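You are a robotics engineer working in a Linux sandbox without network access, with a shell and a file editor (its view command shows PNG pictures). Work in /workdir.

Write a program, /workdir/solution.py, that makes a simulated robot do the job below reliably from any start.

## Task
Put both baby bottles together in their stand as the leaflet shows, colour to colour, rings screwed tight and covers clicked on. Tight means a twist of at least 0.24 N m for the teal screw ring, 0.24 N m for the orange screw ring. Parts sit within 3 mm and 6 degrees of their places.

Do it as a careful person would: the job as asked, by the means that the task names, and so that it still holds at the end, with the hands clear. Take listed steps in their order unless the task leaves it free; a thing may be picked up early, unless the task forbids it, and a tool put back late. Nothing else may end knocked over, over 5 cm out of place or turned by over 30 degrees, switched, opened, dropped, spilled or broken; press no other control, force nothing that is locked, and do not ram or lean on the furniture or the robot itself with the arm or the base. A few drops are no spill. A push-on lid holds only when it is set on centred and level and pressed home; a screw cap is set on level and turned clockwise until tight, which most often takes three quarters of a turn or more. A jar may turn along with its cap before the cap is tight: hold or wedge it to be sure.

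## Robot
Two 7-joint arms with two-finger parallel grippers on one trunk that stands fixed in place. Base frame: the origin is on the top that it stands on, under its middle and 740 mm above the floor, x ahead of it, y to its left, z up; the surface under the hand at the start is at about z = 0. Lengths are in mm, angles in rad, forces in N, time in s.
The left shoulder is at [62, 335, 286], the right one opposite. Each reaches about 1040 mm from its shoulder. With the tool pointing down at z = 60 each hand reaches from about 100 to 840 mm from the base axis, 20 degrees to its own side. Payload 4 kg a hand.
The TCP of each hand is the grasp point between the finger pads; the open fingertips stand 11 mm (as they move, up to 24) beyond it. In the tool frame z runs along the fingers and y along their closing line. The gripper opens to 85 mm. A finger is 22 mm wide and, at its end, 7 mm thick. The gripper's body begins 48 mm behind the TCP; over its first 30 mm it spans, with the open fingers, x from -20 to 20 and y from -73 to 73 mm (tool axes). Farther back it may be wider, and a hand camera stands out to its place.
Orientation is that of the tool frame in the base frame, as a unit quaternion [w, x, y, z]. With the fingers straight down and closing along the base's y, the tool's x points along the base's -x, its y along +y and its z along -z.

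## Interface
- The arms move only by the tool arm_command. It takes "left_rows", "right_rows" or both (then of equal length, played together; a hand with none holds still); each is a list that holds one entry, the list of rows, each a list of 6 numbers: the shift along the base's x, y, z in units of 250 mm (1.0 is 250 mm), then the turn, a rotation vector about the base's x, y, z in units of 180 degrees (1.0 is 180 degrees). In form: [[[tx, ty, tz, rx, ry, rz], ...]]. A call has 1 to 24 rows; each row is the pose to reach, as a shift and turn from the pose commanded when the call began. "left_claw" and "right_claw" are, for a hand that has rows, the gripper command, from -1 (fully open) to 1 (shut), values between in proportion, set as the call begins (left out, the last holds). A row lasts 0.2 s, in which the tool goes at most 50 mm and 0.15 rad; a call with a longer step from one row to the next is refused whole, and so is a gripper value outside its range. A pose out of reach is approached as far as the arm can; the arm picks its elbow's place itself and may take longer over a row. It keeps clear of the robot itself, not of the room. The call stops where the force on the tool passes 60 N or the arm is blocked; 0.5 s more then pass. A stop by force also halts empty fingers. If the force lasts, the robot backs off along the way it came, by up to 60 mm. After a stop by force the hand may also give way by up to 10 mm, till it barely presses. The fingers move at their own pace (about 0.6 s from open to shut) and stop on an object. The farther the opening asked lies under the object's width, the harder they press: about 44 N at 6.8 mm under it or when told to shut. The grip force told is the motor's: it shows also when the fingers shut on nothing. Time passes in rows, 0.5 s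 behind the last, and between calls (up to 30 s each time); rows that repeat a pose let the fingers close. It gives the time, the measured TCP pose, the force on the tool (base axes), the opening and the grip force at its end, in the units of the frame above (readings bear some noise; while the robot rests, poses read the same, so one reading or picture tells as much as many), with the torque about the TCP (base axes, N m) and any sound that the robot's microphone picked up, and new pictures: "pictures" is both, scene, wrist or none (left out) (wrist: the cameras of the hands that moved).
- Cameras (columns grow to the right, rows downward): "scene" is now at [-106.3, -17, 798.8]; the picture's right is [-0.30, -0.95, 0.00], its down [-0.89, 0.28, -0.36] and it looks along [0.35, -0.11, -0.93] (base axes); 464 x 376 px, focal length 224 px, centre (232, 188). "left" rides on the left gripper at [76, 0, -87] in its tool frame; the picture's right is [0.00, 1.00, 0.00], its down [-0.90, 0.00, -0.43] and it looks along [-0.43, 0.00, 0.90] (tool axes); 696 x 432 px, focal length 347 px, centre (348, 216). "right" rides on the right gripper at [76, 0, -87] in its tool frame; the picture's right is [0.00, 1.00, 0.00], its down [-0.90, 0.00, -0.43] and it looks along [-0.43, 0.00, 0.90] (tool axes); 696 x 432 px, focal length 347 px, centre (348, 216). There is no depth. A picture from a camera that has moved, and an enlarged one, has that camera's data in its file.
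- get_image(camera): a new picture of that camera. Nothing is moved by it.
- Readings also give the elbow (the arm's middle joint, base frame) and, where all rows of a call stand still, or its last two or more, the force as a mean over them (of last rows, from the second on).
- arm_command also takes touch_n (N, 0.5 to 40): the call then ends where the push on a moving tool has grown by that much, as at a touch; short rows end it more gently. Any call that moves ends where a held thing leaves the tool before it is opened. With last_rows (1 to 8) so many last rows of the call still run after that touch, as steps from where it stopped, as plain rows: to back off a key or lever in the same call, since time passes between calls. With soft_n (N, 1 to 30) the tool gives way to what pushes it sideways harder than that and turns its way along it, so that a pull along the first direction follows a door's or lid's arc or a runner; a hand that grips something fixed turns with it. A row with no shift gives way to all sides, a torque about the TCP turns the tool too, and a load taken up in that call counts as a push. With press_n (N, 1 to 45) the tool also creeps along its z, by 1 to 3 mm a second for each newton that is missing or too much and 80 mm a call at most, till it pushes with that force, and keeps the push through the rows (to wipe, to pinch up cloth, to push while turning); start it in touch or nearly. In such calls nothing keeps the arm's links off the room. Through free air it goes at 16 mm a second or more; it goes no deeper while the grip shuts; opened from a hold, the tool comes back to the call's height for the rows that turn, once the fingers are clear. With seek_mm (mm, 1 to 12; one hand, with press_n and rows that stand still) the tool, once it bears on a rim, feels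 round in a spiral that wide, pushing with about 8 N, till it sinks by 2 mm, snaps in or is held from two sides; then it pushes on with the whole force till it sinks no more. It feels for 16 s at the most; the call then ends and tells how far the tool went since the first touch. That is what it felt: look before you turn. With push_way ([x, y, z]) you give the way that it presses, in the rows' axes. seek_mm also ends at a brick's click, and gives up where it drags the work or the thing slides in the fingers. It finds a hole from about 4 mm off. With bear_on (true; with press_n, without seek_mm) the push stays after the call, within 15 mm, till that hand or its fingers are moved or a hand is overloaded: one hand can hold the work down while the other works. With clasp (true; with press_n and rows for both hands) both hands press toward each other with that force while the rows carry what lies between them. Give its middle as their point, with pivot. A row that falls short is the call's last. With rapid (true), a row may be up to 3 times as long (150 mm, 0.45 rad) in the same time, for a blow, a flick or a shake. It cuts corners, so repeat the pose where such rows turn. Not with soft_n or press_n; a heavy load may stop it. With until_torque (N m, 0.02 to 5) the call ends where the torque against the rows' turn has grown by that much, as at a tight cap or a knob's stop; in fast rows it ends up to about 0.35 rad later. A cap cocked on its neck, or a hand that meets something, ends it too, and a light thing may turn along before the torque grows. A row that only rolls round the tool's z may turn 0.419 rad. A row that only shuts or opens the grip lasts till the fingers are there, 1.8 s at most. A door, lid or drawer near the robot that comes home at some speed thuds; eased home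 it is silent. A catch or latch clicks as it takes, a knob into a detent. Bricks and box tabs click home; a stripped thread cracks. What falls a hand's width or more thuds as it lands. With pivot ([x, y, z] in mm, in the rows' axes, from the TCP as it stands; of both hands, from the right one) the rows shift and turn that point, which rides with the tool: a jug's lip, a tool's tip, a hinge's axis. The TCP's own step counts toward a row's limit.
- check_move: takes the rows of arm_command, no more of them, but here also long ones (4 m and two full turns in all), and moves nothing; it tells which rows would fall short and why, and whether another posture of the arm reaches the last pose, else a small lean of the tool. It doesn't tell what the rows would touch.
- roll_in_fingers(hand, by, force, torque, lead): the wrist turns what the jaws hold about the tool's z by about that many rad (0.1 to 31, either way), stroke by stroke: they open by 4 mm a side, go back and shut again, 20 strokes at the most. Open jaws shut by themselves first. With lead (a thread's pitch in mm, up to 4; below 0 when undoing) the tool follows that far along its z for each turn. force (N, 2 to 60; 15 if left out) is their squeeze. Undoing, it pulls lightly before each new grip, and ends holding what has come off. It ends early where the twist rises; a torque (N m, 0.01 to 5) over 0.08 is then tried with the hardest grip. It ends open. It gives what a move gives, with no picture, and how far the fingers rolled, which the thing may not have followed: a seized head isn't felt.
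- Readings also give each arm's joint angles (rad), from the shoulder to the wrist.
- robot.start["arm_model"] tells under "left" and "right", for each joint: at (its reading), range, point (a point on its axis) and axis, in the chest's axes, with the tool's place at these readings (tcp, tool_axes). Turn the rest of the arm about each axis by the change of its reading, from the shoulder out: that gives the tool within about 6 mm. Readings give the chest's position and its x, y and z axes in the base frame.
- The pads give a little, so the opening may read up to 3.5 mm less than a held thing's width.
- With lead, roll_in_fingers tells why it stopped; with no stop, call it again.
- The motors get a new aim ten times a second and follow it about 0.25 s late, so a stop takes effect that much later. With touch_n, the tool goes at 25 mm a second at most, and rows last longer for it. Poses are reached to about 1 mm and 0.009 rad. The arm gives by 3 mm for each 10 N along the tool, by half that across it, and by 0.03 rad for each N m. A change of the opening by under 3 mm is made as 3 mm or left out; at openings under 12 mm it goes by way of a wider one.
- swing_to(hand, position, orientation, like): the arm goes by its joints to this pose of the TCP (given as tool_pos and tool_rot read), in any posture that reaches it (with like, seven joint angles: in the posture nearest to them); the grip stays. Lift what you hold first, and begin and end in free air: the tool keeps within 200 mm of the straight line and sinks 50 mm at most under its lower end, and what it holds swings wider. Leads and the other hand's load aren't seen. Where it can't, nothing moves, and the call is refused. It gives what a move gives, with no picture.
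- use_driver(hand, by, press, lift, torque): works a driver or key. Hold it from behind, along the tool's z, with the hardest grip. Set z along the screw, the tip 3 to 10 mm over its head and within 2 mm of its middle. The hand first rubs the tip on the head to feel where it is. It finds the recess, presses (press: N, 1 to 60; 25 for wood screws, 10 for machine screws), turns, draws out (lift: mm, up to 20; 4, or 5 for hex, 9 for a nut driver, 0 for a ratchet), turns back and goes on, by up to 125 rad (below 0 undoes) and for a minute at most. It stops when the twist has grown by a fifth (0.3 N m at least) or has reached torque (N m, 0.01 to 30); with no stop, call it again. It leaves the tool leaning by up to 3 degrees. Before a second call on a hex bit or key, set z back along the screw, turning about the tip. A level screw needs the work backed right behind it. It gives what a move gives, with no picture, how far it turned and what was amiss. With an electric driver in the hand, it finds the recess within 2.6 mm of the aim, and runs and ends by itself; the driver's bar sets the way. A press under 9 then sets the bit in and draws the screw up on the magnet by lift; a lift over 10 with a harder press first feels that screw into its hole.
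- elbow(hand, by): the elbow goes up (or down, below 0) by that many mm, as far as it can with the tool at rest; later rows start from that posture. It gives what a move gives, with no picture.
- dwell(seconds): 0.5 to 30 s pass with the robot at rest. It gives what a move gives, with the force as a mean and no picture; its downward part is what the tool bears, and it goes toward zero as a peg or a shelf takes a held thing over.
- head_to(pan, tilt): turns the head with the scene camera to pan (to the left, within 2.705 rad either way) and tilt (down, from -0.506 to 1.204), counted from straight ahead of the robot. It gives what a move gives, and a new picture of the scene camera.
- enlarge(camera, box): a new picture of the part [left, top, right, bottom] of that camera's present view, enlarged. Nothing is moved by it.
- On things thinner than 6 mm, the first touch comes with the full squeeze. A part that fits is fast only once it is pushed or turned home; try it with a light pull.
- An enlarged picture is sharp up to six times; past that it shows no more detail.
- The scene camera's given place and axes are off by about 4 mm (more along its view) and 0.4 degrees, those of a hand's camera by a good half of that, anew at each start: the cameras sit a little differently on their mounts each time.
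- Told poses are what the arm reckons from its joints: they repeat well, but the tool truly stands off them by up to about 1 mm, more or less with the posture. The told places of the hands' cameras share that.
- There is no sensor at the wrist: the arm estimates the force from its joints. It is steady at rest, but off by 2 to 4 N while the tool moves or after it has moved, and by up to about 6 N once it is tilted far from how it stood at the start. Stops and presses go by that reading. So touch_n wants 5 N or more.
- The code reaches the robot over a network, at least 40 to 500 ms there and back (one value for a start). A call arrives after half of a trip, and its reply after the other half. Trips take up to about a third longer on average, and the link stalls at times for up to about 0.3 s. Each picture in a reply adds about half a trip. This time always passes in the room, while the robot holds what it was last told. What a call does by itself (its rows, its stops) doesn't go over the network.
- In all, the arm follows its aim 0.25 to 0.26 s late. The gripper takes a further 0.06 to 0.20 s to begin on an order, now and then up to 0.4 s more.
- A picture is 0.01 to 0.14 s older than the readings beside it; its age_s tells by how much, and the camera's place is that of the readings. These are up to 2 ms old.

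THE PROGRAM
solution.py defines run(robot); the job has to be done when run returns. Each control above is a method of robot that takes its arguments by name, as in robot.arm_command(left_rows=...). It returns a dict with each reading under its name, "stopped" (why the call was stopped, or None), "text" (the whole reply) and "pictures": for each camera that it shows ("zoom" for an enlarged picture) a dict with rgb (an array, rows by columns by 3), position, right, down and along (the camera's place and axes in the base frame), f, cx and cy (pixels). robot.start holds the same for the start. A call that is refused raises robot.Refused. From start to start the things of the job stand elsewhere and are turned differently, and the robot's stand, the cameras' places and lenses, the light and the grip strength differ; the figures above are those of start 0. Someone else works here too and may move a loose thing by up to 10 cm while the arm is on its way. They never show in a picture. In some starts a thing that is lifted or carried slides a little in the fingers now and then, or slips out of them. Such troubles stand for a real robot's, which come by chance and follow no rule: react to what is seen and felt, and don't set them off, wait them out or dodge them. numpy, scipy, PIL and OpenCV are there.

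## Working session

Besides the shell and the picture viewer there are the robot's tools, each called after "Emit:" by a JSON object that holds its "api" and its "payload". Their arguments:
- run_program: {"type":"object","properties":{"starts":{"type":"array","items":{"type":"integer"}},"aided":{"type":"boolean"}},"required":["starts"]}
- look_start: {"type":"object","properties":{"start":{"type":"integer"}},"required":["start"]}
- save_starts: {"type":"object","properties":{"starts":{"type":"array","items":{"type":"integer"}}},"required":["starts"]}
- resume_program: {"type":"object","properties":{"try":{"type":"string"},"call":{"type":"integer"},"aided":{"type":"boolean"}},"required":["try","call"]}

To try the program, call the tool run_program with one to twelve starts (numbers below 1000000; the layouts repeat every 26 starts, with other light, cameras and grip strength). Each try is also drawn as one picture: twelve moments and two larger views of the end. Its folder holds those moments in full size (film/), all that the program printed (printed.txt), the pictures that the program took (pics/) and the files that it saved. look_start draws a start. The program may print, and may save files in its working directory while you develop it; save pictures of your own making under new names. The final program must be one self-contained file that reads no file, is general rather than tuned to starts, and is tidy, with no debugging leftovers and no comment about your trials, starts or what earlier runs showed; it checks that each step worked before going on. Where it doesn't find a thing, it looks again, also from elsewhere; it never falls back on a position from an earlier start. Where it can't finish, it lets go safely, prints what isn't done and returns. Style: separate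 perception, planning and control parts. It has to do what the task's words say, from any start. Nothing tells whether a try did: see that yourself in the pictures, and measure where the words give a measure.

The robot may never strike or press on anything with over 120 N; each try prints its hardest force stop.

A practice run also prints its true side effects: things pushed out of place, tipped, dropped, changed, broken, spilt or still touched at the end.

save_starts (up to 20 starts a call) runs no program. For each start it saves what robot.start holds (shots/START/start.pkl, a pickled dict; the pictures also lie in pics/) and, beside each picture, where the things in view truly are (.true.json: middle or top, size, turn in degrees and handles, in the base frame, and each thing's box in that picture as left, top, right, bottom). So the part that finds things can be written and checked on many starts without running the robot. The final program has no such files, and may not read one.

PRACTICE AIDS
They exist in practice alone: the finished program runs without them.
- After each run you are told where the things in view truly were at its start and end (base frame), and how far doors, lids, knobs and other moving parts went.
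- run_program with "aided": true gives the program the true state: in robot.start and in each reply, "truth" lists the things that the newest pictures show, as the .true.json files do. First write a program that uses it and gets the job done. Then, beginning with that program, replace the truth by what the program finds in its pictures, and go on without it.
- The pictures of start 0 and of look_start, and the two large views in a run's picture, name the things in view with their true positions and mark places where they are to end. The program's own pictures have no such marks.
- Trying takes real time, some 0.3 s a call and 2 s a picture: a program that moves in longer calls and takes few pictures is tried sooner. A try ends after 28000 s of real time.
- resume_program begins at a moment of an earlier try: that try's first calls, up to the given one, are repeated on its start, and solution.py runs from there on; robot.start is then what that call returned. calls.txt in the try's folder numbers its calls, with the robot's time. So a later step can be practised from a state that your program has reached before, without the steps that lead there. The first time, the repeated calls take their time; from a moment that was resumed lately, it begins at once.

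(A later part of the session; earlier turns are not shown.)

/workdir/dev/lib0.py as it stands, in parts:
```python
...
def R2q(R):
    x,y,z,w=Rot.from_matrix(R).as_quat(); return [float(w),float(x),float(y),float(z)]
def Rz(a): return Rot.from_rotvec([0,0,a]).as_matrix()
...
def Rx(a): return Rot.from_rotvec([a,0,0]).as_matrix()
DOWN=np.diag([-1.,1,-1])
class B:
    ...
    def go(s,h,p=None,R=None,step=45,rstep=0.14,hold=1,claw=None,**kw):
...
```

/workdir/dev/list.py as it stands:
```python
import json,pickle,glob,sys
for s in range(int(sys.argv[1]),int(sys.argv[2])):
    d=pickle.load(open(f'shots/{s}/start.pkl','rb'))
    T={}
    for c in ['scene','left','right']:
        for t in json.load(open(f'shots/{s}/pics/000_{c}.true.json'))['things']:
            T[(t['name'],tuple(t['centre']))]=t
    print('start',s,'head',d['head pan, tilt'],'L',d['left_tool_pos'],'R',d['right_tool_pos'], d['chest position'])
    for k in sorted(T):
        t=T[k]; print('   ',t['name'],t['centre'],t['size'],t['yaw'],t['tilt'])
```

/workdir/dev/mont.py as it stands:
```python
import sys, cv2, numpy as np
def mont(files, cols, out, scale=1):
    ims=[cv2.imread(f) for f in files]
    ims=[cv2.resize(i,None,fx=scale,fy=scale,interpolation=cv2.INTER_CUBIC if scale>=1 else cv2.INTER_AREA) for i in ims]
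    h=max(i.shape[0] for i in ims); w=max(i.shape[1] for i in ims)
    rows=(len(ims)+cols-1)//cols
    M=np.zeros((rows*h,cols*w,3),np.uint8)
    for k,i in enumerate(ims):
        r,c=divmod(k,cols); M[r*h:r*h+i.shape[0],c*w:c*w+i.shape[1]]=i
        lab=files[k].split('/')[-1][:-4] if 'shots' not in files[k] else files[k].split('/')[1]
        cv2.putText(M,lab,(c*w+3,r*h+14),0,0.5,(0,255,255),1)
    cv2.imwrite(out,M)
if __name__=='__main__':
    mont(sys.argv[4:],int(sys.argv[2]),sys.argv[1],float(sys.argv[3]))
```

View /workdir/view/a.png

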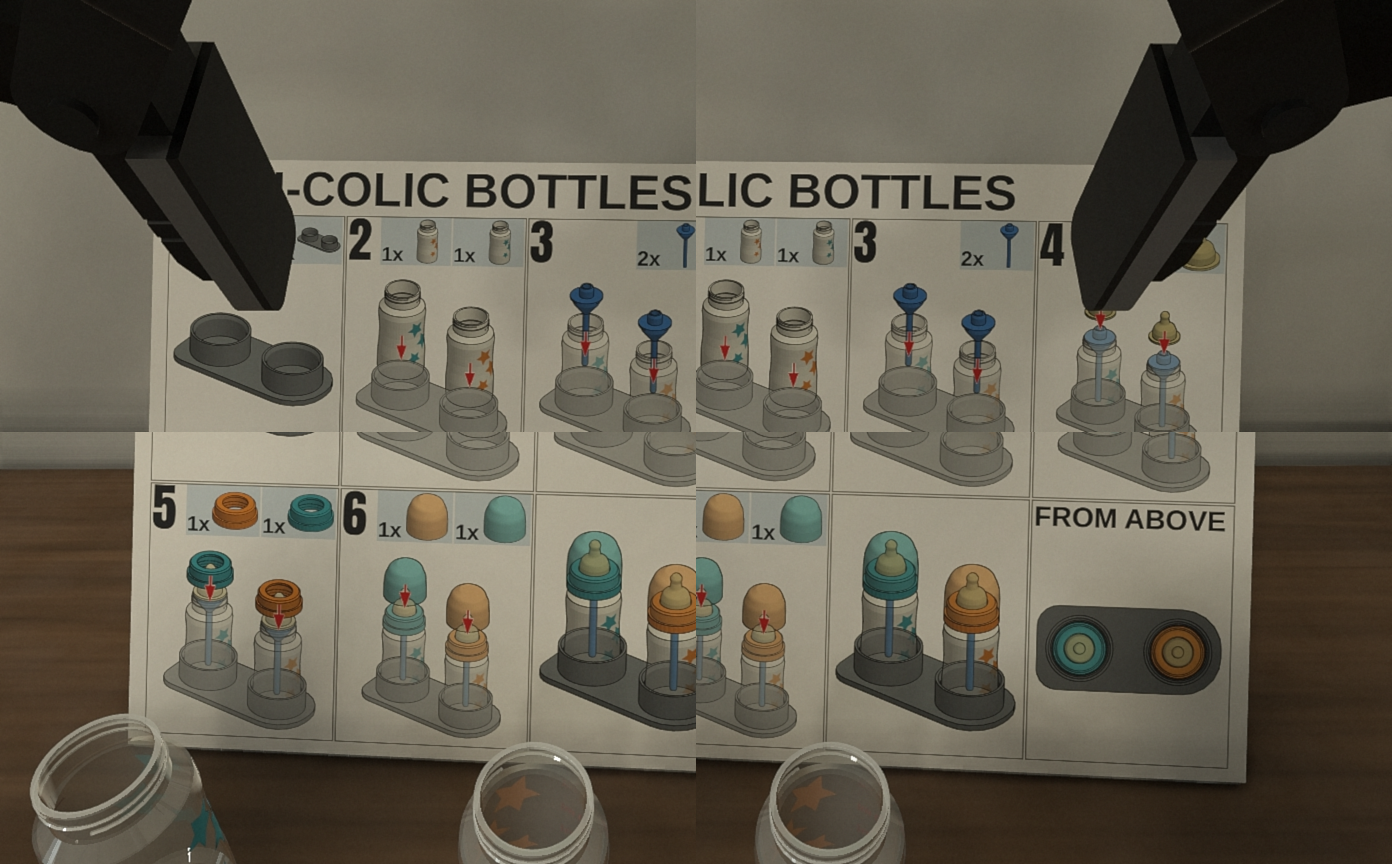

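View /workdir/view/b.png

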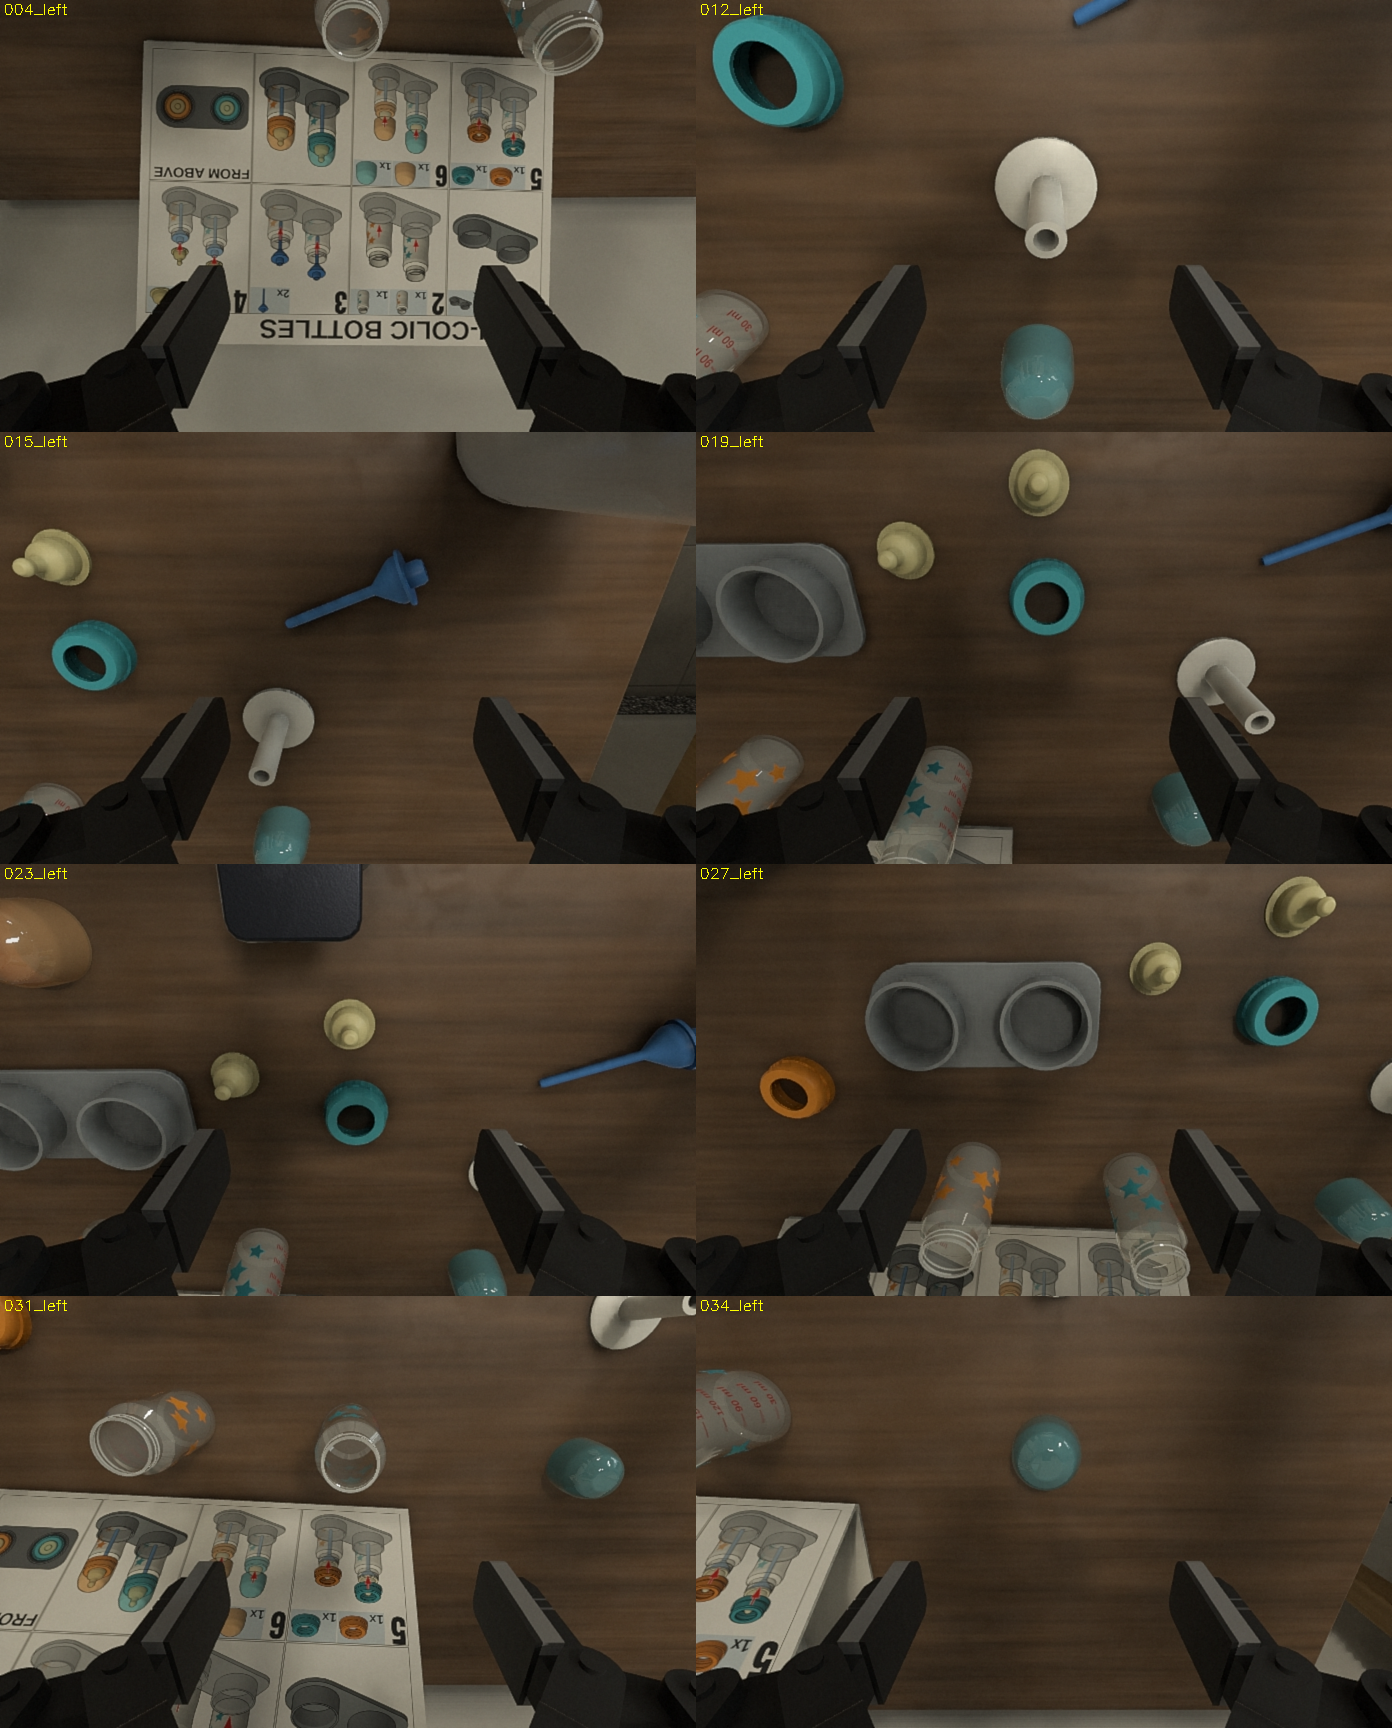

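```bash
cd /workdir
cat dev/lib0.py > solution.py; cat >> solution.py <<'E'
CAM=np.array([76,0,-87.]); CA=np.array([[0,1,0],[-0.9017,0,-0.4323],[-0.4323,0,0.9017]]).T
def campose(pos,target,up):
    a=np.array(target,float)-pos; a/=np.linalg.norm(a)
    r=np.cross(a,up); r/=np.linalg.norm(r); d=np.cross(a,r)
    R=np.c_[r,d,a]@CA.T
    R=Rot.from_matrix(R).as_matrix()
    return np.array(pos)-R@CAM,R
def run(robot):
    b=B(robot)
    def swing(h,p,R):
        t=b.last['clock']
        b.last=robot.swing_to(hand=h,position=list(map(float,p)),orientation=R2q(R)); b.cmd[h]=(np.array(p,float),R)
        print('swing',b.last['clock']-t,b.last['stopped'],b.last[h+'_joint angles'],b.last[h+'_tool_pos'],np.round(p,1),b.last['text'][:100].split('\n')[0])
    def zoom(c,P,half):
        pic=b.last['pictures'].get(c) or robot.get_image(camera=c)['pictures'][c]
        v=np.array(P)-pic['position']; z=v@pic['along']
        u=pic['cx']+pic['f']*(v@pic['right'])/z; w=pic['cy']+pic['f']*(v@pic['down'])/z
        h=half*pic['f']/z
        robot.enlarge(camera=c,box=[int(u-h*1.6),int(w-h),int(u+h*1.6),int(w+h)])
    S=np.array([300,60,330.])
    b.go('right',[400,-400,380])
    p,R=campose(S+[0,-260,0],S,[0,0,1]); swing('right',p,R)
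    b.go('left',S)
    robot.get_image(camera='right')
    b.go('left',S,Rz(1.57)@DOWN); robot.get_image(camera='right')
    b.go('left',claw=1,hold=4); robot.get_image(camera='right')
    b.go('left',claw=0,hold=4); robot.get_image(camera='right')
    b.go('left',S,DOWN,claw=1); robot.get_image(camera='right')
    for name,P,cl,half in (('ring',[211,26,19],0.2,35),('teat',[138,22,42],0.9,35),('cover',[409,153,30],0.2,45),('bottle',[375,-69,112],0.4,75)):
        b.go('left',[P[0],P[1],220],DOWN,claw=-1)
        b.go('left',P,step=25)
        r=b.go('left',claw=cl,hold=5,pictures='wrist'); print(name,r['left_width'],r['left_grip_force'],r['left_tool_pos'],r['left_ft_force'])
        b.go('left',[P[0],P[1],220])
        r=b.go('left',S); print(name,r['left_width'],r['left_grip_force'],r['left_tool_pos'],r['left_ft_force'])
        c=S-[0,0,P[2]*0.5]
        zoom('right',c,half)
        b.go('left',S,Rx(-0.9)@DOWN); zoom('right',S+Rx(-0.9)@[0,0,-P[2]*0.5],half)
        b.go('left',[P[0],P[1],220],DOWN)
        b.go('left',np.array(P)+[0,0,0.5],step=25)
        b.go('left',claw=-1,hold=3)
        b.go('left',[P[0],P[1],220])
    # vent from above and from the side
    b.go('left',[166,222,200]); b.go('left',[166+76,222,60],pictures='wrist'); zoom('left',[166,222,12],45)
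    b.go('left',[166+76,222,200])
    b.go('left',[215+76,-200,200]) ; b.go('left',[215+76,-200,150],pictures='wrist'); zoom('left',[215,-200,12],65)
E
```

```text
(no output)
```

Emit:
{"api": "run_program", "payload": {"starts": [0]}}

```text
start 0: the program crashed; ended at 2 s after 2 calls; force stops 0; side effects: none; picture: runs/005_start0/film.png
truly, at the start (base frame, mm): bottle stand middle [215.0, -200.0, 17.0], turned -90.0 degrees; teal star bottle middle [375.0, -69.0, 53.0], turned -165.0 degrees; vent tube middle [166.0, 222.0, 12.0], turned -155.0 degrees; bottle teat middle [138.0, 22.0, 18.0], turned 102.0 degrees; orange star bottle middle [362.0, -223.0, 53.0], turned 35.0 degrees; bottle teat middle [179.0, -70.0, 18.0], turned 166.0 degrees; teal screw ring middle [211.0, 26.0, 10.0], turned -94.0 degrees; teal bottle cover middle [409.0, 153.0, 24.0], turned 97.0 degrees; orange screw ring middle [275.0, -365.0, 10.0], turned -11.0 degrees; orange bottle cover middle [80.0, -182.0, 24.0], turned 133.0 degrees; bottle leaflet middle [539.0, -225.0, 133.0], turned -93.0 degrees; tube holder middle [275.0, 160.0, 33.0], turned 180.0 degrees
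truly, at the end (base frame, mm): bottle stand middle [215.0, -200.0, 17.0], turned -90.0 degrees; teal star bottle middle [375.0, -69.0, 53.0], turned -165.0 degrees; vent tube middle [166.0, 222.0, 12.0], turned -155.0 degrees; bottle teat middle [138.0, 22.0, 18.0], turned 102.0 degrees; orange star bottle middle [362.0, -223.0, 53.0], turned 35.0 degrees; vent tube middle [241.0, -585.0, 12.0], turned -38.0 degrees; bottle teat middle [179.0, -70.0, 18.0], turned 166.0 degrees; teal screw ring middle [211.0, 26.0, 10.0], turned -94.0 degrees; teal bottle cover middle [409.0, 153.0, 24.0], turned 97.0 degrees; orange screw ring middle [275.0, -365.0, 10.0], turned -11.0 degrees; orange bottle cover middle [80.0, -182.0, 24.0], turned 133.0 degrees; tube holder middle [275.0, 160.0, 33.0], turned 180.0 degrees; bottle leaflet middle [539.0, -225.0, 133.0], turned -93.0 degrees
Traceback (most recent call last):
  File "solution.py", line 50, in run
    p,R=campose(S+[0,-260,0],S,[0,0,1]); swing('right',p,R)
                                         ~~~~~^^^^^^^^^^^^^
  File "solution.py", line 40, in swing
    b.last=robot.swing_to(hand=h,position=list(map(float,p)),orientation=R2q(R)); b.cmd[h]=(np.array(p,float),R)
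           ~~~~~~~~~~~~~~^^^^^^^^^^^^^^^^^^^^^^^^^^^^^^^^^^^^^^^^^^^^^^^^^^^^^^^
Refused: it found no way there; nothing moved
```

```bash
cd /workdir; cat > dev/kin0.py <<'E'
import numpy as np, pickle
from scipy.spatial.transform import Rotation as Rot
np.set_printoptions(precision=3,suppress=True,linewidth=150)
for s in (0,1,7):
  d=pickle.load(open(f'shots/{s}/start.pkl','rb'))
  for h in ('left','right'):
    m=d['arm_model'][h]
    R=np.eye(3); t=np.zeros(3); P=[];A=[]
    for at,p,a in zip(m['at'],m['point'],m['axis']):
        p=np.array(p);a=np.array(a);a/=np.linalg.norm(a)
        P.append(R@p+t);A.append(R@a)
        Ri=Rot.from_rotvec(-at*a).as_matrix()
        t=R@(p-Ri@p)+t; R=R@Ri
    print(s,h); print(np.array(P).T); 
    if s==0: print(np.array(A).T)
    print(R@m['tcp']+t, (R@np.array(m['tool_axes']).T).ravel())
E
python3 dev/kin0.py
```

```text
0 left
[[  60.      59.966   60.017   59.989   59.987   59.999   59.972]
 [ 330.     335.412  341.736  335.314  329.013  328.772  328.718]
 [-128.3      0.     210.436  420.83   629.253  735.18   902.68 ]]
[[ 0. -0.  0. -0.  0. -0.  0.]
 [ 0.  1.  0.  1.  0.  1.  0.]
 [-1.  0.  1. -0.  1. -0.  1.]]
[  59.96   328.797 1044.68 ] [-1.  0.  0. -0. -1.  0.  0.  0.  1.]
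0 right
[[  60.      59.976   59.939   59.843   59.806   59.79    59.755]
 [-330.    -335.412 -341.796 -335.364 -328.966 -328.763 -328.657]
 [-128.3      0.     210.453  420.818  629.324  735.202  902.702]]
[[ 0.  0.  0.  0.  0.  0.  0.]
 [ 0.  1. -0.  1. -0.  1. -0.]
 [ 1.  0. -1. -0. -1. -0. -1.]]
[  59.822 -328.703 1044.702] [-1. -0. -0.  0. -1.  0. -0.  0.  1.]
1 left
[[  60.      59.964   60.02    59.996   60.087   60.054   60.041]
 [ 330.     335.346  341.749  335.356  329.018  328.889  328.714]
 [-128.3      0.     210.41   420.844  629.297  735.226  902.626]]
[  59.985  328.72  1044.726] [-1. -0.  0.  0. -1.  0.  0.  0.  1.]
1 right
[[  60.      59.998   60.024   60.013   59.98    60.006   59.966]
 [-330.    -335.325 -341.721 -335.286 -328.934 -328.719 -328.558]
 [-128.3     -0.     210.382  420.819  629.227  735.09   902.59 ]]
[  60.02  -328.589 1044.591] [-1. -0. -0.  0. -1.  0. -0.  0.  1.]
7 left
[[  60.      59.979   60.004   60.025   59.985   60.067   60.099]
 [ 330.     335.371  341.708  335.313  328.956  328.715  328.522]
 [-128.3      0.     210.402  420.812  629.187  735.18   902.58 ]]
[  60.118  328.426 1044.68 ] [-1.  0.  0. -0. -1. -0.  0. -0.  1.]
7 right
[[  60.      60.05    60.005   59.99    60.007   60.053   60.006]
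 [-330.    -335.4   -341.749 -335.362 -329.008 -328.768 -328.611]
 [-128.3     -0.     210.453  420.823  629.208  735.135  902.536]]
[  60.    -328.627 1044.636] [-1.  0. -0. -0. -1. -0. -0. -0.  1.]
```

```bash
cd /workdir; cat > dev/kin1.py <<'E'
def rot_about(axis, angle):
    """Rotation matrices about one unit axis, for an array of angles."""
    x, y, z = axis
    k = np.array([[0, -z, y], [z, 0, -x], [-y, x, 0.0]])
    angle = np.asarray(angle, float)[..., None, None]
    return np.eye(3) + np.sin(angle) * k + (1 - np.cos(angle)) * (k @ k)
X,Y,Z=np.eye(3)
def unit(v):
    v=np.asarray(v,float); return v/np.maximum(np.linalg.norm(v,axis=-1,keepdims=True),1e-12)
def wrap(a): return (a+np.pi)%(2*np.pi)-np.pi
class ArmModel:
    def __init__(self, model, chest):
        turn, shift, points, axes = np.eye(3), np.array(chest, float), [], []
        for at, point, axis in zip(model["at"], np.array(model["point"]), unit(model["axis"])):
            points.append(turn @ point + shift)
            axes.append(turn @ axis)
            back = rot_about(axis, -at)
            shift = shift + turn @ (point - back @ point)
            turn = turn @ back
        self.points, self.axes = np.array(points), np.array(axes)
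        self.tcp = turn @ model["tcp"] + shift
        self.tool = Rot.from_matrix(turn @ np.array(model["tool_axes"]).T).as_matrix()
        self.low, self.high = np.array(model["range"]).T
        self.signs = np.sign(self.axes.sum(axis=1))
        self.shoulder = np.r_[self.points[0, :2], self.points[1, 2]]
        heights = np.r_[self.points[[1, 3, 5], 2], self.tcp[2]]
        self.upper, self.fore, self.hand = np.diff(heights)
    def forward(self, q):
        q = np.atleast_2d(q)
        turn, shift = np.tile(np.eye(3), (len(q), 1, 1)), np.zeros((len(q), 3))
        points, axes = np.empty((len(q), 7, 3)), np.empty((len(q), 7, 3))
        for j in range(7):
            points[:, j] = turn @ self.points[j] + shift
            axes[:, j] = turn @ self.axes[j]
            turn = turn @ rot_about(self.axes[j], q[:, j])
            shift = points[:, j] - turn @ self.points[j]
        return turn @ self.tcp + shift, turn @ self.tool, points, axes
    def follow(self, q, pos, rot, rounds=6):
        q = np.array(np.atleast_2d(q))
        for k in range(rounds + 1):
            p, r, points, axes = self.forward(q)
            miss = np.c_[pos - p, 300 * Rot.from_matrix(rot @ r.transpose(0, 2, 1)).as_rotvec()]
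            if k == rounds: break
            jac = np.concatenate([np.cross(axes, p[:, None] - points), 300 * axes], axis=2)
            gram = jac.transpose(0, 2, 1) @ jac + 100 * np.eye(6)
            q += np.clip((jac @ np.linalg.solve(gram, miss[..., None]))[..., 0], -0.3, 0.3)
        return q, np.linalg.norm(miss, axis=1)
    def postures(self, pos, rot, swivels=(0,-0.5,0.5,-1,1), margin=0.1):
        pos, rot = np.reshape(pos, (-1, 3)), np.reshape(rot, (-1, 3, 3))
        line = pos - self.hand * rot[:, :, 2] - self.shoulder
        far = np.linalg.norm(line, axis=1)
        bend = np.arccos(np.clip((far**2 - self.upper**2 - self.fore**2) / (2 * self.upper * self.fore), -1, 1))
        near = np.flatnonzero((bend > 0.2) & (bend < self.high[3]))
        index, swivel, back, flip = (g.ravel() for g in np.meshgrid(near, swivels, (1, -1), (1, -1), indexing="ij"))
        if not len(index): return index, np.zeros((0,7))
        line, far, bend = line[index], far[index], bend[index]
        along = unit(line); up = unit(Z - along[:, 2:] * along)
        lift = np.arcsin(self.fore * np.sin(bend) / far)[:, None]
        out = np.cos(swivel)[:, None] * up + np.sin(swivel)[:, None] * np.cross(along, up)
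        upper = np.cos(lift) * along + np.sin(lift) * out
        t1, t2 = np.arctan2(back * upper[:, 1], back * upper[:, 0]), back * np.arccos(upper[:, 2])
        turn = rot_about(Z, t1) @ rot_about(Y, t2)
        fore = np.einsum("nji,nj->ni", turn, line - self.upper * upper)
        t3 = np.arctan2(fore[:, 1], fore[:, 0])
        turn = turn @ rot_about(Z, t3) @ rot_about(Y, bend)
        m = turn.transpose(0, 2, 1) @ rot[index] @ self.tool.T
        t5, t6 = np.arctan2(flip * m[:, 1, 2], flip * m[:, 0, 2]), flip * np.arccos(np.clip(m[:, 2, 2], -1, 1))
        t7 = np.arctan2(flip * m[:, 2, 1], -flip * m[:, 2, 0])
        q = np.c_[t1, t2, t3, bend, t5, t6, t7] * self.signs
        keep = self.room(q) > margin - 0.05
        index = index[keep]
        if not len(index): return index, np.zeros((0,7))
        q, miss = self.follow(q[keep], pos[index], rot[index], 4)
        keep = (miss < 1) & (self.room(q) > margin)
        return index[keep], q[keep]
    def room(self, q):
        return np.minimum(q - self.low, self.high - q).min(axis=-1)
E
cat > dev/t.py <<'E'
exec(open('dev/lib0.py').read()); exec(open('dev/kin1.py').read())
np.set_printoptions(precision=2,suppress=True,linewidth=150)
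d=pickle.load(open('shots/0/start.pkl','rb'))
for h in ('left','right'):
    A=ArmModel(d['arm_model'][h],d['chest position'])
    print(A.forward(np.array(d[h+'_joint angles']))[:2],d[h+'_tool_pos'])
    i,q=A.postures(d[h+'_tool_pos'],DOWN); print(q)
E
python3 dev/t.py
python3 - <<'E'
s=open('/workdir/solution.py').read()
i=s.index('CAM=')
body=s[i:]
body=body.replace("""        t=b.last['clock']
        b.last=robot.swing_to(hand=h,position=list(map(float,p)),orientation=R2q(R));""","""        t=b.last['clock']
        A=ArmModel(robot.start['arm_model'][h],robot.start['chest position']); _,q=A.postures(p,R); q0=np.array(b.last[h+'_joint angles']); q=q[np.argmin(np.abs(q-q0).sum(1))]; print(q0,q)
        b.last=robot.swing_to(hand=h,position=list(map(float,p)),orientation=R2q(R),like=list(map(float,q)));""").replace("S,[0,0,1]); swing","S,[0,0,-1]); swing").replace("S=np.array([300,60,330.])","S=np.array([330,160,330.])").replace("S+[0,-260,0]","S+[0,-280,0]")
open('/workdir/dev/body.py','w').write(body)
E
cat dev/lib0.py dev/kin1.py dev/body.py > solution.py
```

```text
(array([[450.75,  93.71, 314.92]]), array([[[-1., -0.,  0.],
        [-0.,  1., -0.],
        [-0., -0., -1.]]])) [450.1, 93.2, 314.5]
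[[ 0.54  0.36  0.    1.39 -0.    1.39  2.6 ]
 [-0.03  0.51 -0.95  1.37  0.42  1.46  2.23]
 [-0.03  0.51 -0.95  1.37 -2.73 -1.46 -0.91]
 [ 1.16  0.46  0.97  1.42 -0.38  1.46  2.95]
 [ 1.16  0.46  0.97  1.42  2.76 -1.46 -0.19]
 [-2.06 -0.49 -2.18  1.37  2.74 -1.48 -0.14]
 [-0.16  0.77 -1.48  1.37  0.77  1.66  1.94]
 [-0.16  0.77 -1.48  1.37 -2.37 -1.66 -1.21]
 [ 2.9  -0.76  1.62  1.42  0.76  1.64  1.95]
 [ 2.9  -0.75  1.62  1.42 -2.39 -1.64 -1.19]
 [ 1.33  0.72  1.54  1.42  2.42 -1.66  0.12]
 [-1.89 -0.73 -1.64  1.37  2.4  -1.68  0.14]]
(array([[ 517.08, -456.99,  266.15]]), array([[[-1.,  0.,  0.],
        [ 0.,  1., -0.],
        [-0., -0., -1.]]])) [517.1, -456.6, 265.5]
[[-0.27  0.43  0.    1.45 -0.    1.27 -2.87]
 [ 0.28  0.53  0.91  1.47 -0.42  1.35 -2.49]
 [ 0.28  0.53  0.9   1.47  2.72 -1.35  0.65]
 [-2.92 -0.55 -2.25  1.43 -0.43  1.37 -2.45]
 [-2.92 -0.55 -2.25  1.43  2.71 -1.37  0.69]
 [-0.79  0.58 -0.89  1.43 -2.69 -1.35 -0.11]
 [ 2.28 -0.55  2.24  1.47 -2.71 -1.33 -0.07]
 [ 0.48  0.78  1.47  1.48 -0.78  1.57 -2.18]
 [ 0.48  0.78  1.47  1.48  2.36 -1.57  0.96]
 [-2.74 -0.8  -1.7   1.42 -0.79  1.59 -2.17]
 [-2.74 -0.8  -1.7   1.42  2.35 -1.59  0.97]
 [-0.95  0.84 -1.42  1.42  0.82  1.56  2.73]
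 [-0.95  0.83 -1.42  1.42 -2.32 -1.56 -0.41]
 [ 2.12 -0.82  1.69  1.48  0.81  1.55  2.74]
 [ 2.12 -0.82  1.69  1.48 -2.33 -1.55 -0.4 ]]
```

Emit:
{"api": "run_program", "payload": {"starts": [0], "aided": true}}

```text
start 0: the program ran to its end; ended at 120 s after 75 calls; force stops 1, the hardest at 62 N; side effects: none; picture: runs/006_start0/film.png
truly, at the start (base frame, mm): bottle stand middle [215.0, -200.0, 17.0], turned -90.0 degrees; teal star bottle middle [375.0, -69.0, 53.0], turned -165.0 degrees; vent tube middle [166.0, 222.0, 12.0], turned -155.0 degrees; bottle teat middle [138.0, 22.0, 18.0], turned 102.0 degrees; orange star bottle middle [362.0, -223.0, 53.0], turned 35.0 degrees; bottle teat middle [179.0, -70.0, 18.0], turned 166.0 degrees; teal screw ring middle [211.0, 26.0, 10.0], turned -94.0 degrees; teal bottle cover middle [409.0, 153.0, 24.0], turned 97.0 degrees; orange screw ring middle [275.0, -365.0, 10.0], turned -11.0 degrees; orange bottle cover middle [80.0, -182.0, 24.0], turned 133.0 degrees; bottle leaflet middle [539.0, -225.0, 133.0], turned -93.0 degrees; tube holder middle [275.0, 160.0, 33.0], turned 180.0 degrees
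truly, at the end (base frame, mm): bottle stand middle [215.0, -200.0, 17.0], turned -90.0 degrees; teal star bottle middle [375.0, -69.0, 53.0], turned -165.0 degrees; vent tube middle [166.0, 222.0, 12.0], turned -155.0 degrees; bottle teat middle [147.0, 64.0, 18.0], turned 104.0 degrees; orange star bottle middle [362.0, -223.0, 53.0], turned 35.0 degrees; vent tube middle [241.0, -585.0, 12.0], turned -38.0 degrees; bottle teat middle [179.0, -70.0, 18.0], turned 166.0 degrees; teal screw ring middle [210.0, 26.0, 10.0], turned -94.0 degrees; teal bottle cover middle [409.0, 153.0, 24.0], turned 98.0 degrees; orange screw ring middle [275.0, -365.0, 10.0], turned -11.0 degrees; orange bottle cover middle [80.0, -182.0, 24.0], turned 133.0 degrees; bottle leaflet middle [539.0, -225.0, 133.0], turned -93.0 degrees; tube holder middle [199.0, -485.0, 33.0], turned -168.0 degrees; tube holder middle [275.0, 160.0, 33.0], turned 180.0 degrees
[ 0.675  0.087  0.986  1.567 -0.073  1.522 -2.827] [ 1.39654689  0.33867966  1.56646076  2.23882086 -1.38673124  1.62032004
 -0.83160792]
swing 6.6 None [1.391, 0.295, 1.522, 2.241, -1.379, 1.56, -0.84] [329.7, -9.2, 360.5] [330.   -8.7 360.9] clock: 8.2
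ring 52.8 44.0 [211.2, 25.9, 20.6] [-1.3, -0.8, 3.5]
ring 52.8 43.9 [329.7, 160.7, 330.1] [0.2, -0.3, 0.6]
teat 4.5 0.1 [137.4, 19.6, 43.9] [-2.0, -2.5, 5.6]
teat 4.5 0.0 [329.9, 159.9, 329.9] [0.4, -1.3, -1.4]
cover 46.1 44.4 [408.6, 153.2, 30.2] [0.3, -0.6, 2.0]
cover 46.1 43.8 [330.0, 160.3, 330.2] [-0.3, -0.4, -2.4]
STOPPED stopped in row 1 (left hand): the force on the tool passed its limit at 62 N (the readings are from after the stop) (hand on the other arm); the commanded pose is now the measured one
bottle 25.6 0.1 [358.1, -12.5, 218.2] [3.0, 10.8, 3.5]
bottle 25.6 0.1 [329.3, 160.4, 330.7] [0.9, -0.3, -1.1]
STOPPED stopped in row 2 (right hand): the arm was blocked; the commanded pose is now the measured one
```

```bash
cd /workdir; P=runs/006_start0/pics; ls $P/*.png | xargs -n1 basename | tr '\n' ' '; python3 dev/mont.py view/a.png 3 0.9 $(ls $P/*_right.png | sed -n 2,7p)
```

```text
000_left.png 000_right.png 000_scene.png 005_right.png 008_right.png 010_right.png 012_right.png 015_right.png 018_left.png 022_right.png 023_zoom.png 026_right.png 027_zoom.png 036_left.png 040_right.png 041_zoom.png 043_right.png 044_zoom.png 054_left.png 058_right.png 059_zoom.png 061_right.png 062_zoom.png 071_left.png 075_right.png 076_zoom.png 078_right.png 079_zoom.png 087_left.png 088_zoom.png 092_left.png 093_zoom.png 
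```

View /workdir/view/a.png

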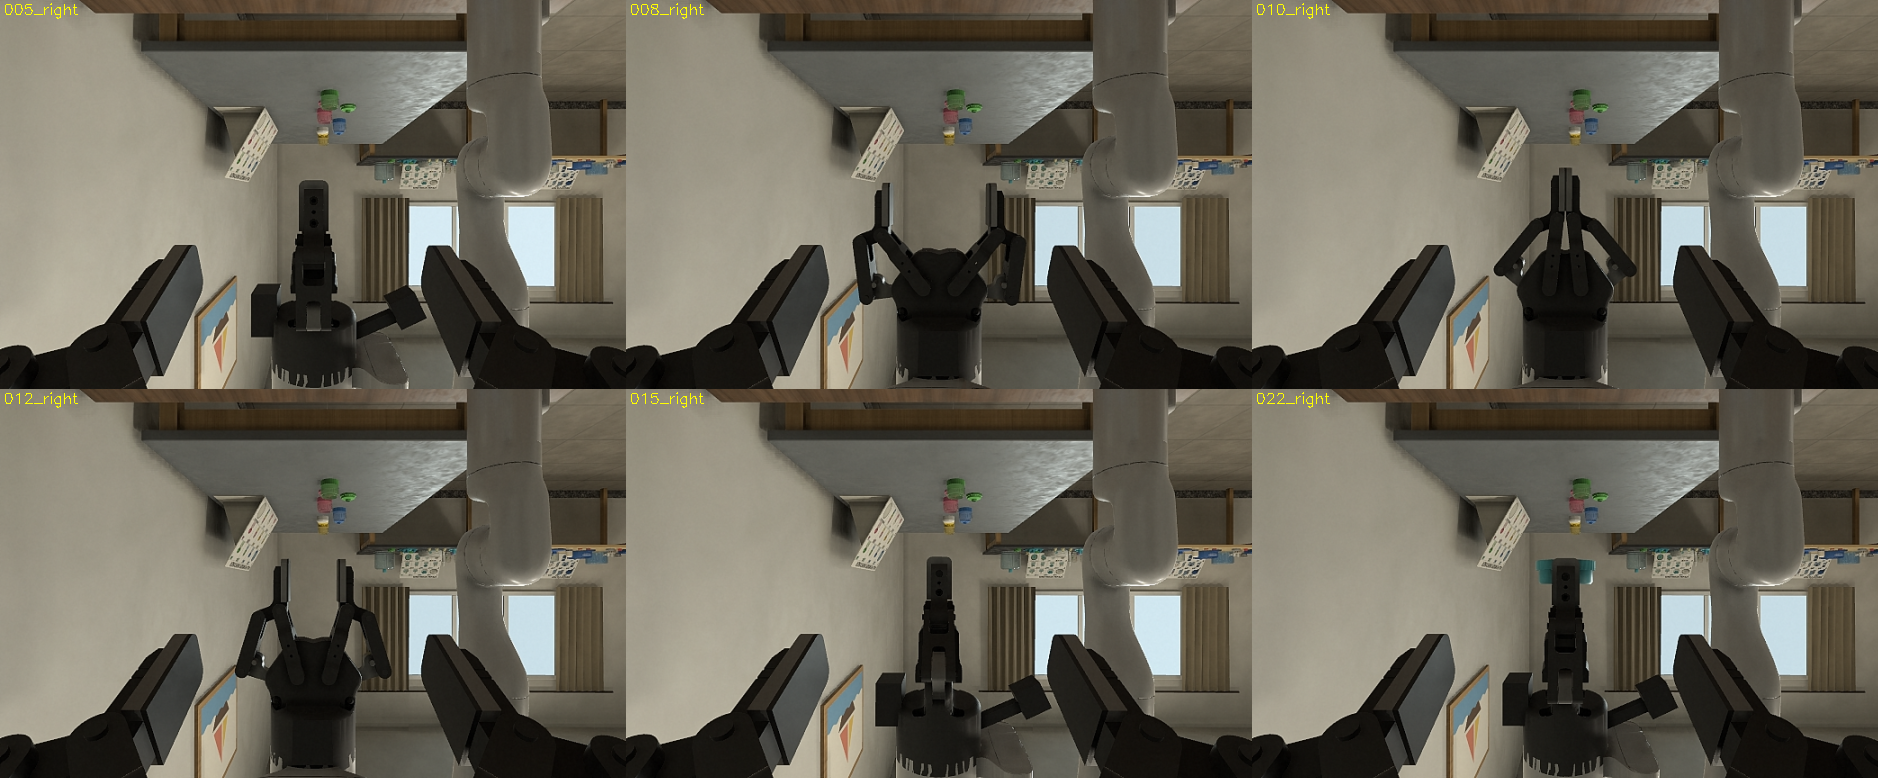

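```bash
cd /workdir; cat > dev/ortho.py <<'E'
import cv2,json,numpy as np
def load(f):
    c=json.load(open(f+'.json')); c={k:(np.array(v) if isinstance(v,list) else v) for k,v in c.items()}
    c['rgb']=cv2.imread(f+'.png')[...,::-1].copy(); return c
def proj(c,P):
    v=np.asarray(P,float)-c['position']; z=v@c['along']
    return np.stack([c['cx']+c['f']*(v@c['right'])/z,c['cy']+c['f']*(v@c['down'])/z],-1)
def ortho(c,O,U,V,ur,vr,s,grid,gain=1.0,gamma=1.0):
    us=np.arange(ur[0],ur[1],1/s); vs=np.arange(vr[1],vr[0],-1/s)
    P=np.array(O)+us[None,:,None]*np.array(U)+vs[:,None,None]*np.array(V)
    uv=proj(c,P).astype(np.float32)-0.5
    im=cv2.remap(c['rgb'][...,::-1].copy(),uv[...,0],uv[...,1],cv2.INTER_CUBIC)
    im=np.clip(255*(im/255.*gain)**gamma,0,255).astype(np.uint8)
    ov=im.copy()
    for u in np.arange(np.ceil(ur[0]/grid)*grid,ur[1],grid):
        x=int(round((u-ur[0])*s)); cv2.line(ov,(x,0),(x,im.shape[0]),(0,255,255),1); cv2.putText(im,'%d'%u,(x+1,10),0,0.35,(0,0,255),1)
    for v in np.arange(np.ceil(vr[0]/grid)*grid,vr[1],grid):
        y=int(round((vr[1]-v)*s)); cv2.line(ov,(0,y),(im.shape[1],y),(0,255,255),1); cv2.putText(im,'%d'%v,(0,y-1),0,0.35,(0,0,255),1)
    return cv2.addWeighted(im,0.8,ov,0.2,0)
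E
python3 - <<'E'
import sys; sys.path.insert(0,'/workdir/dev')
from ortho import *
P='/workdir/runs/006_start0/pics/'
S=[330,160,330]
ims=[ortho(load(P+n+'_right'),S,[-1,0,0],[0,0,1],(-90,120),(-40,200),2.2,20,1,0.55) for n in ('005','008','010','012')]
cv2.imwrite('/workdir/view/a.png',np.hstack(ims))
ims=[ortho(load(P+n+'_zoom'),S,[-1,0,0],[0,0,1],(-40,40),(-35,25),9,5,1,0.6) for n in ('023','059')]
ims2=[ortho(load(P+n+'_zoom'),S,[-1,0,0],[0,0,1],(-40,40),(-45,25),9,100,1,0.6) for n in ('027','062')]
cv2.imwrite('/workdir/view/b.png',np.vstack([np.hstack(ims),np.hstack(ims2)]))
E
P=runs/006_start0/pics; python3 dev/mont.py view/c.png 2 1 $P/018_left.png $P/036_left.png $P/054_left.png $P/088_zoom.png $P/093_zoom.png $P/092_left.png
```

```text
(no output)
```

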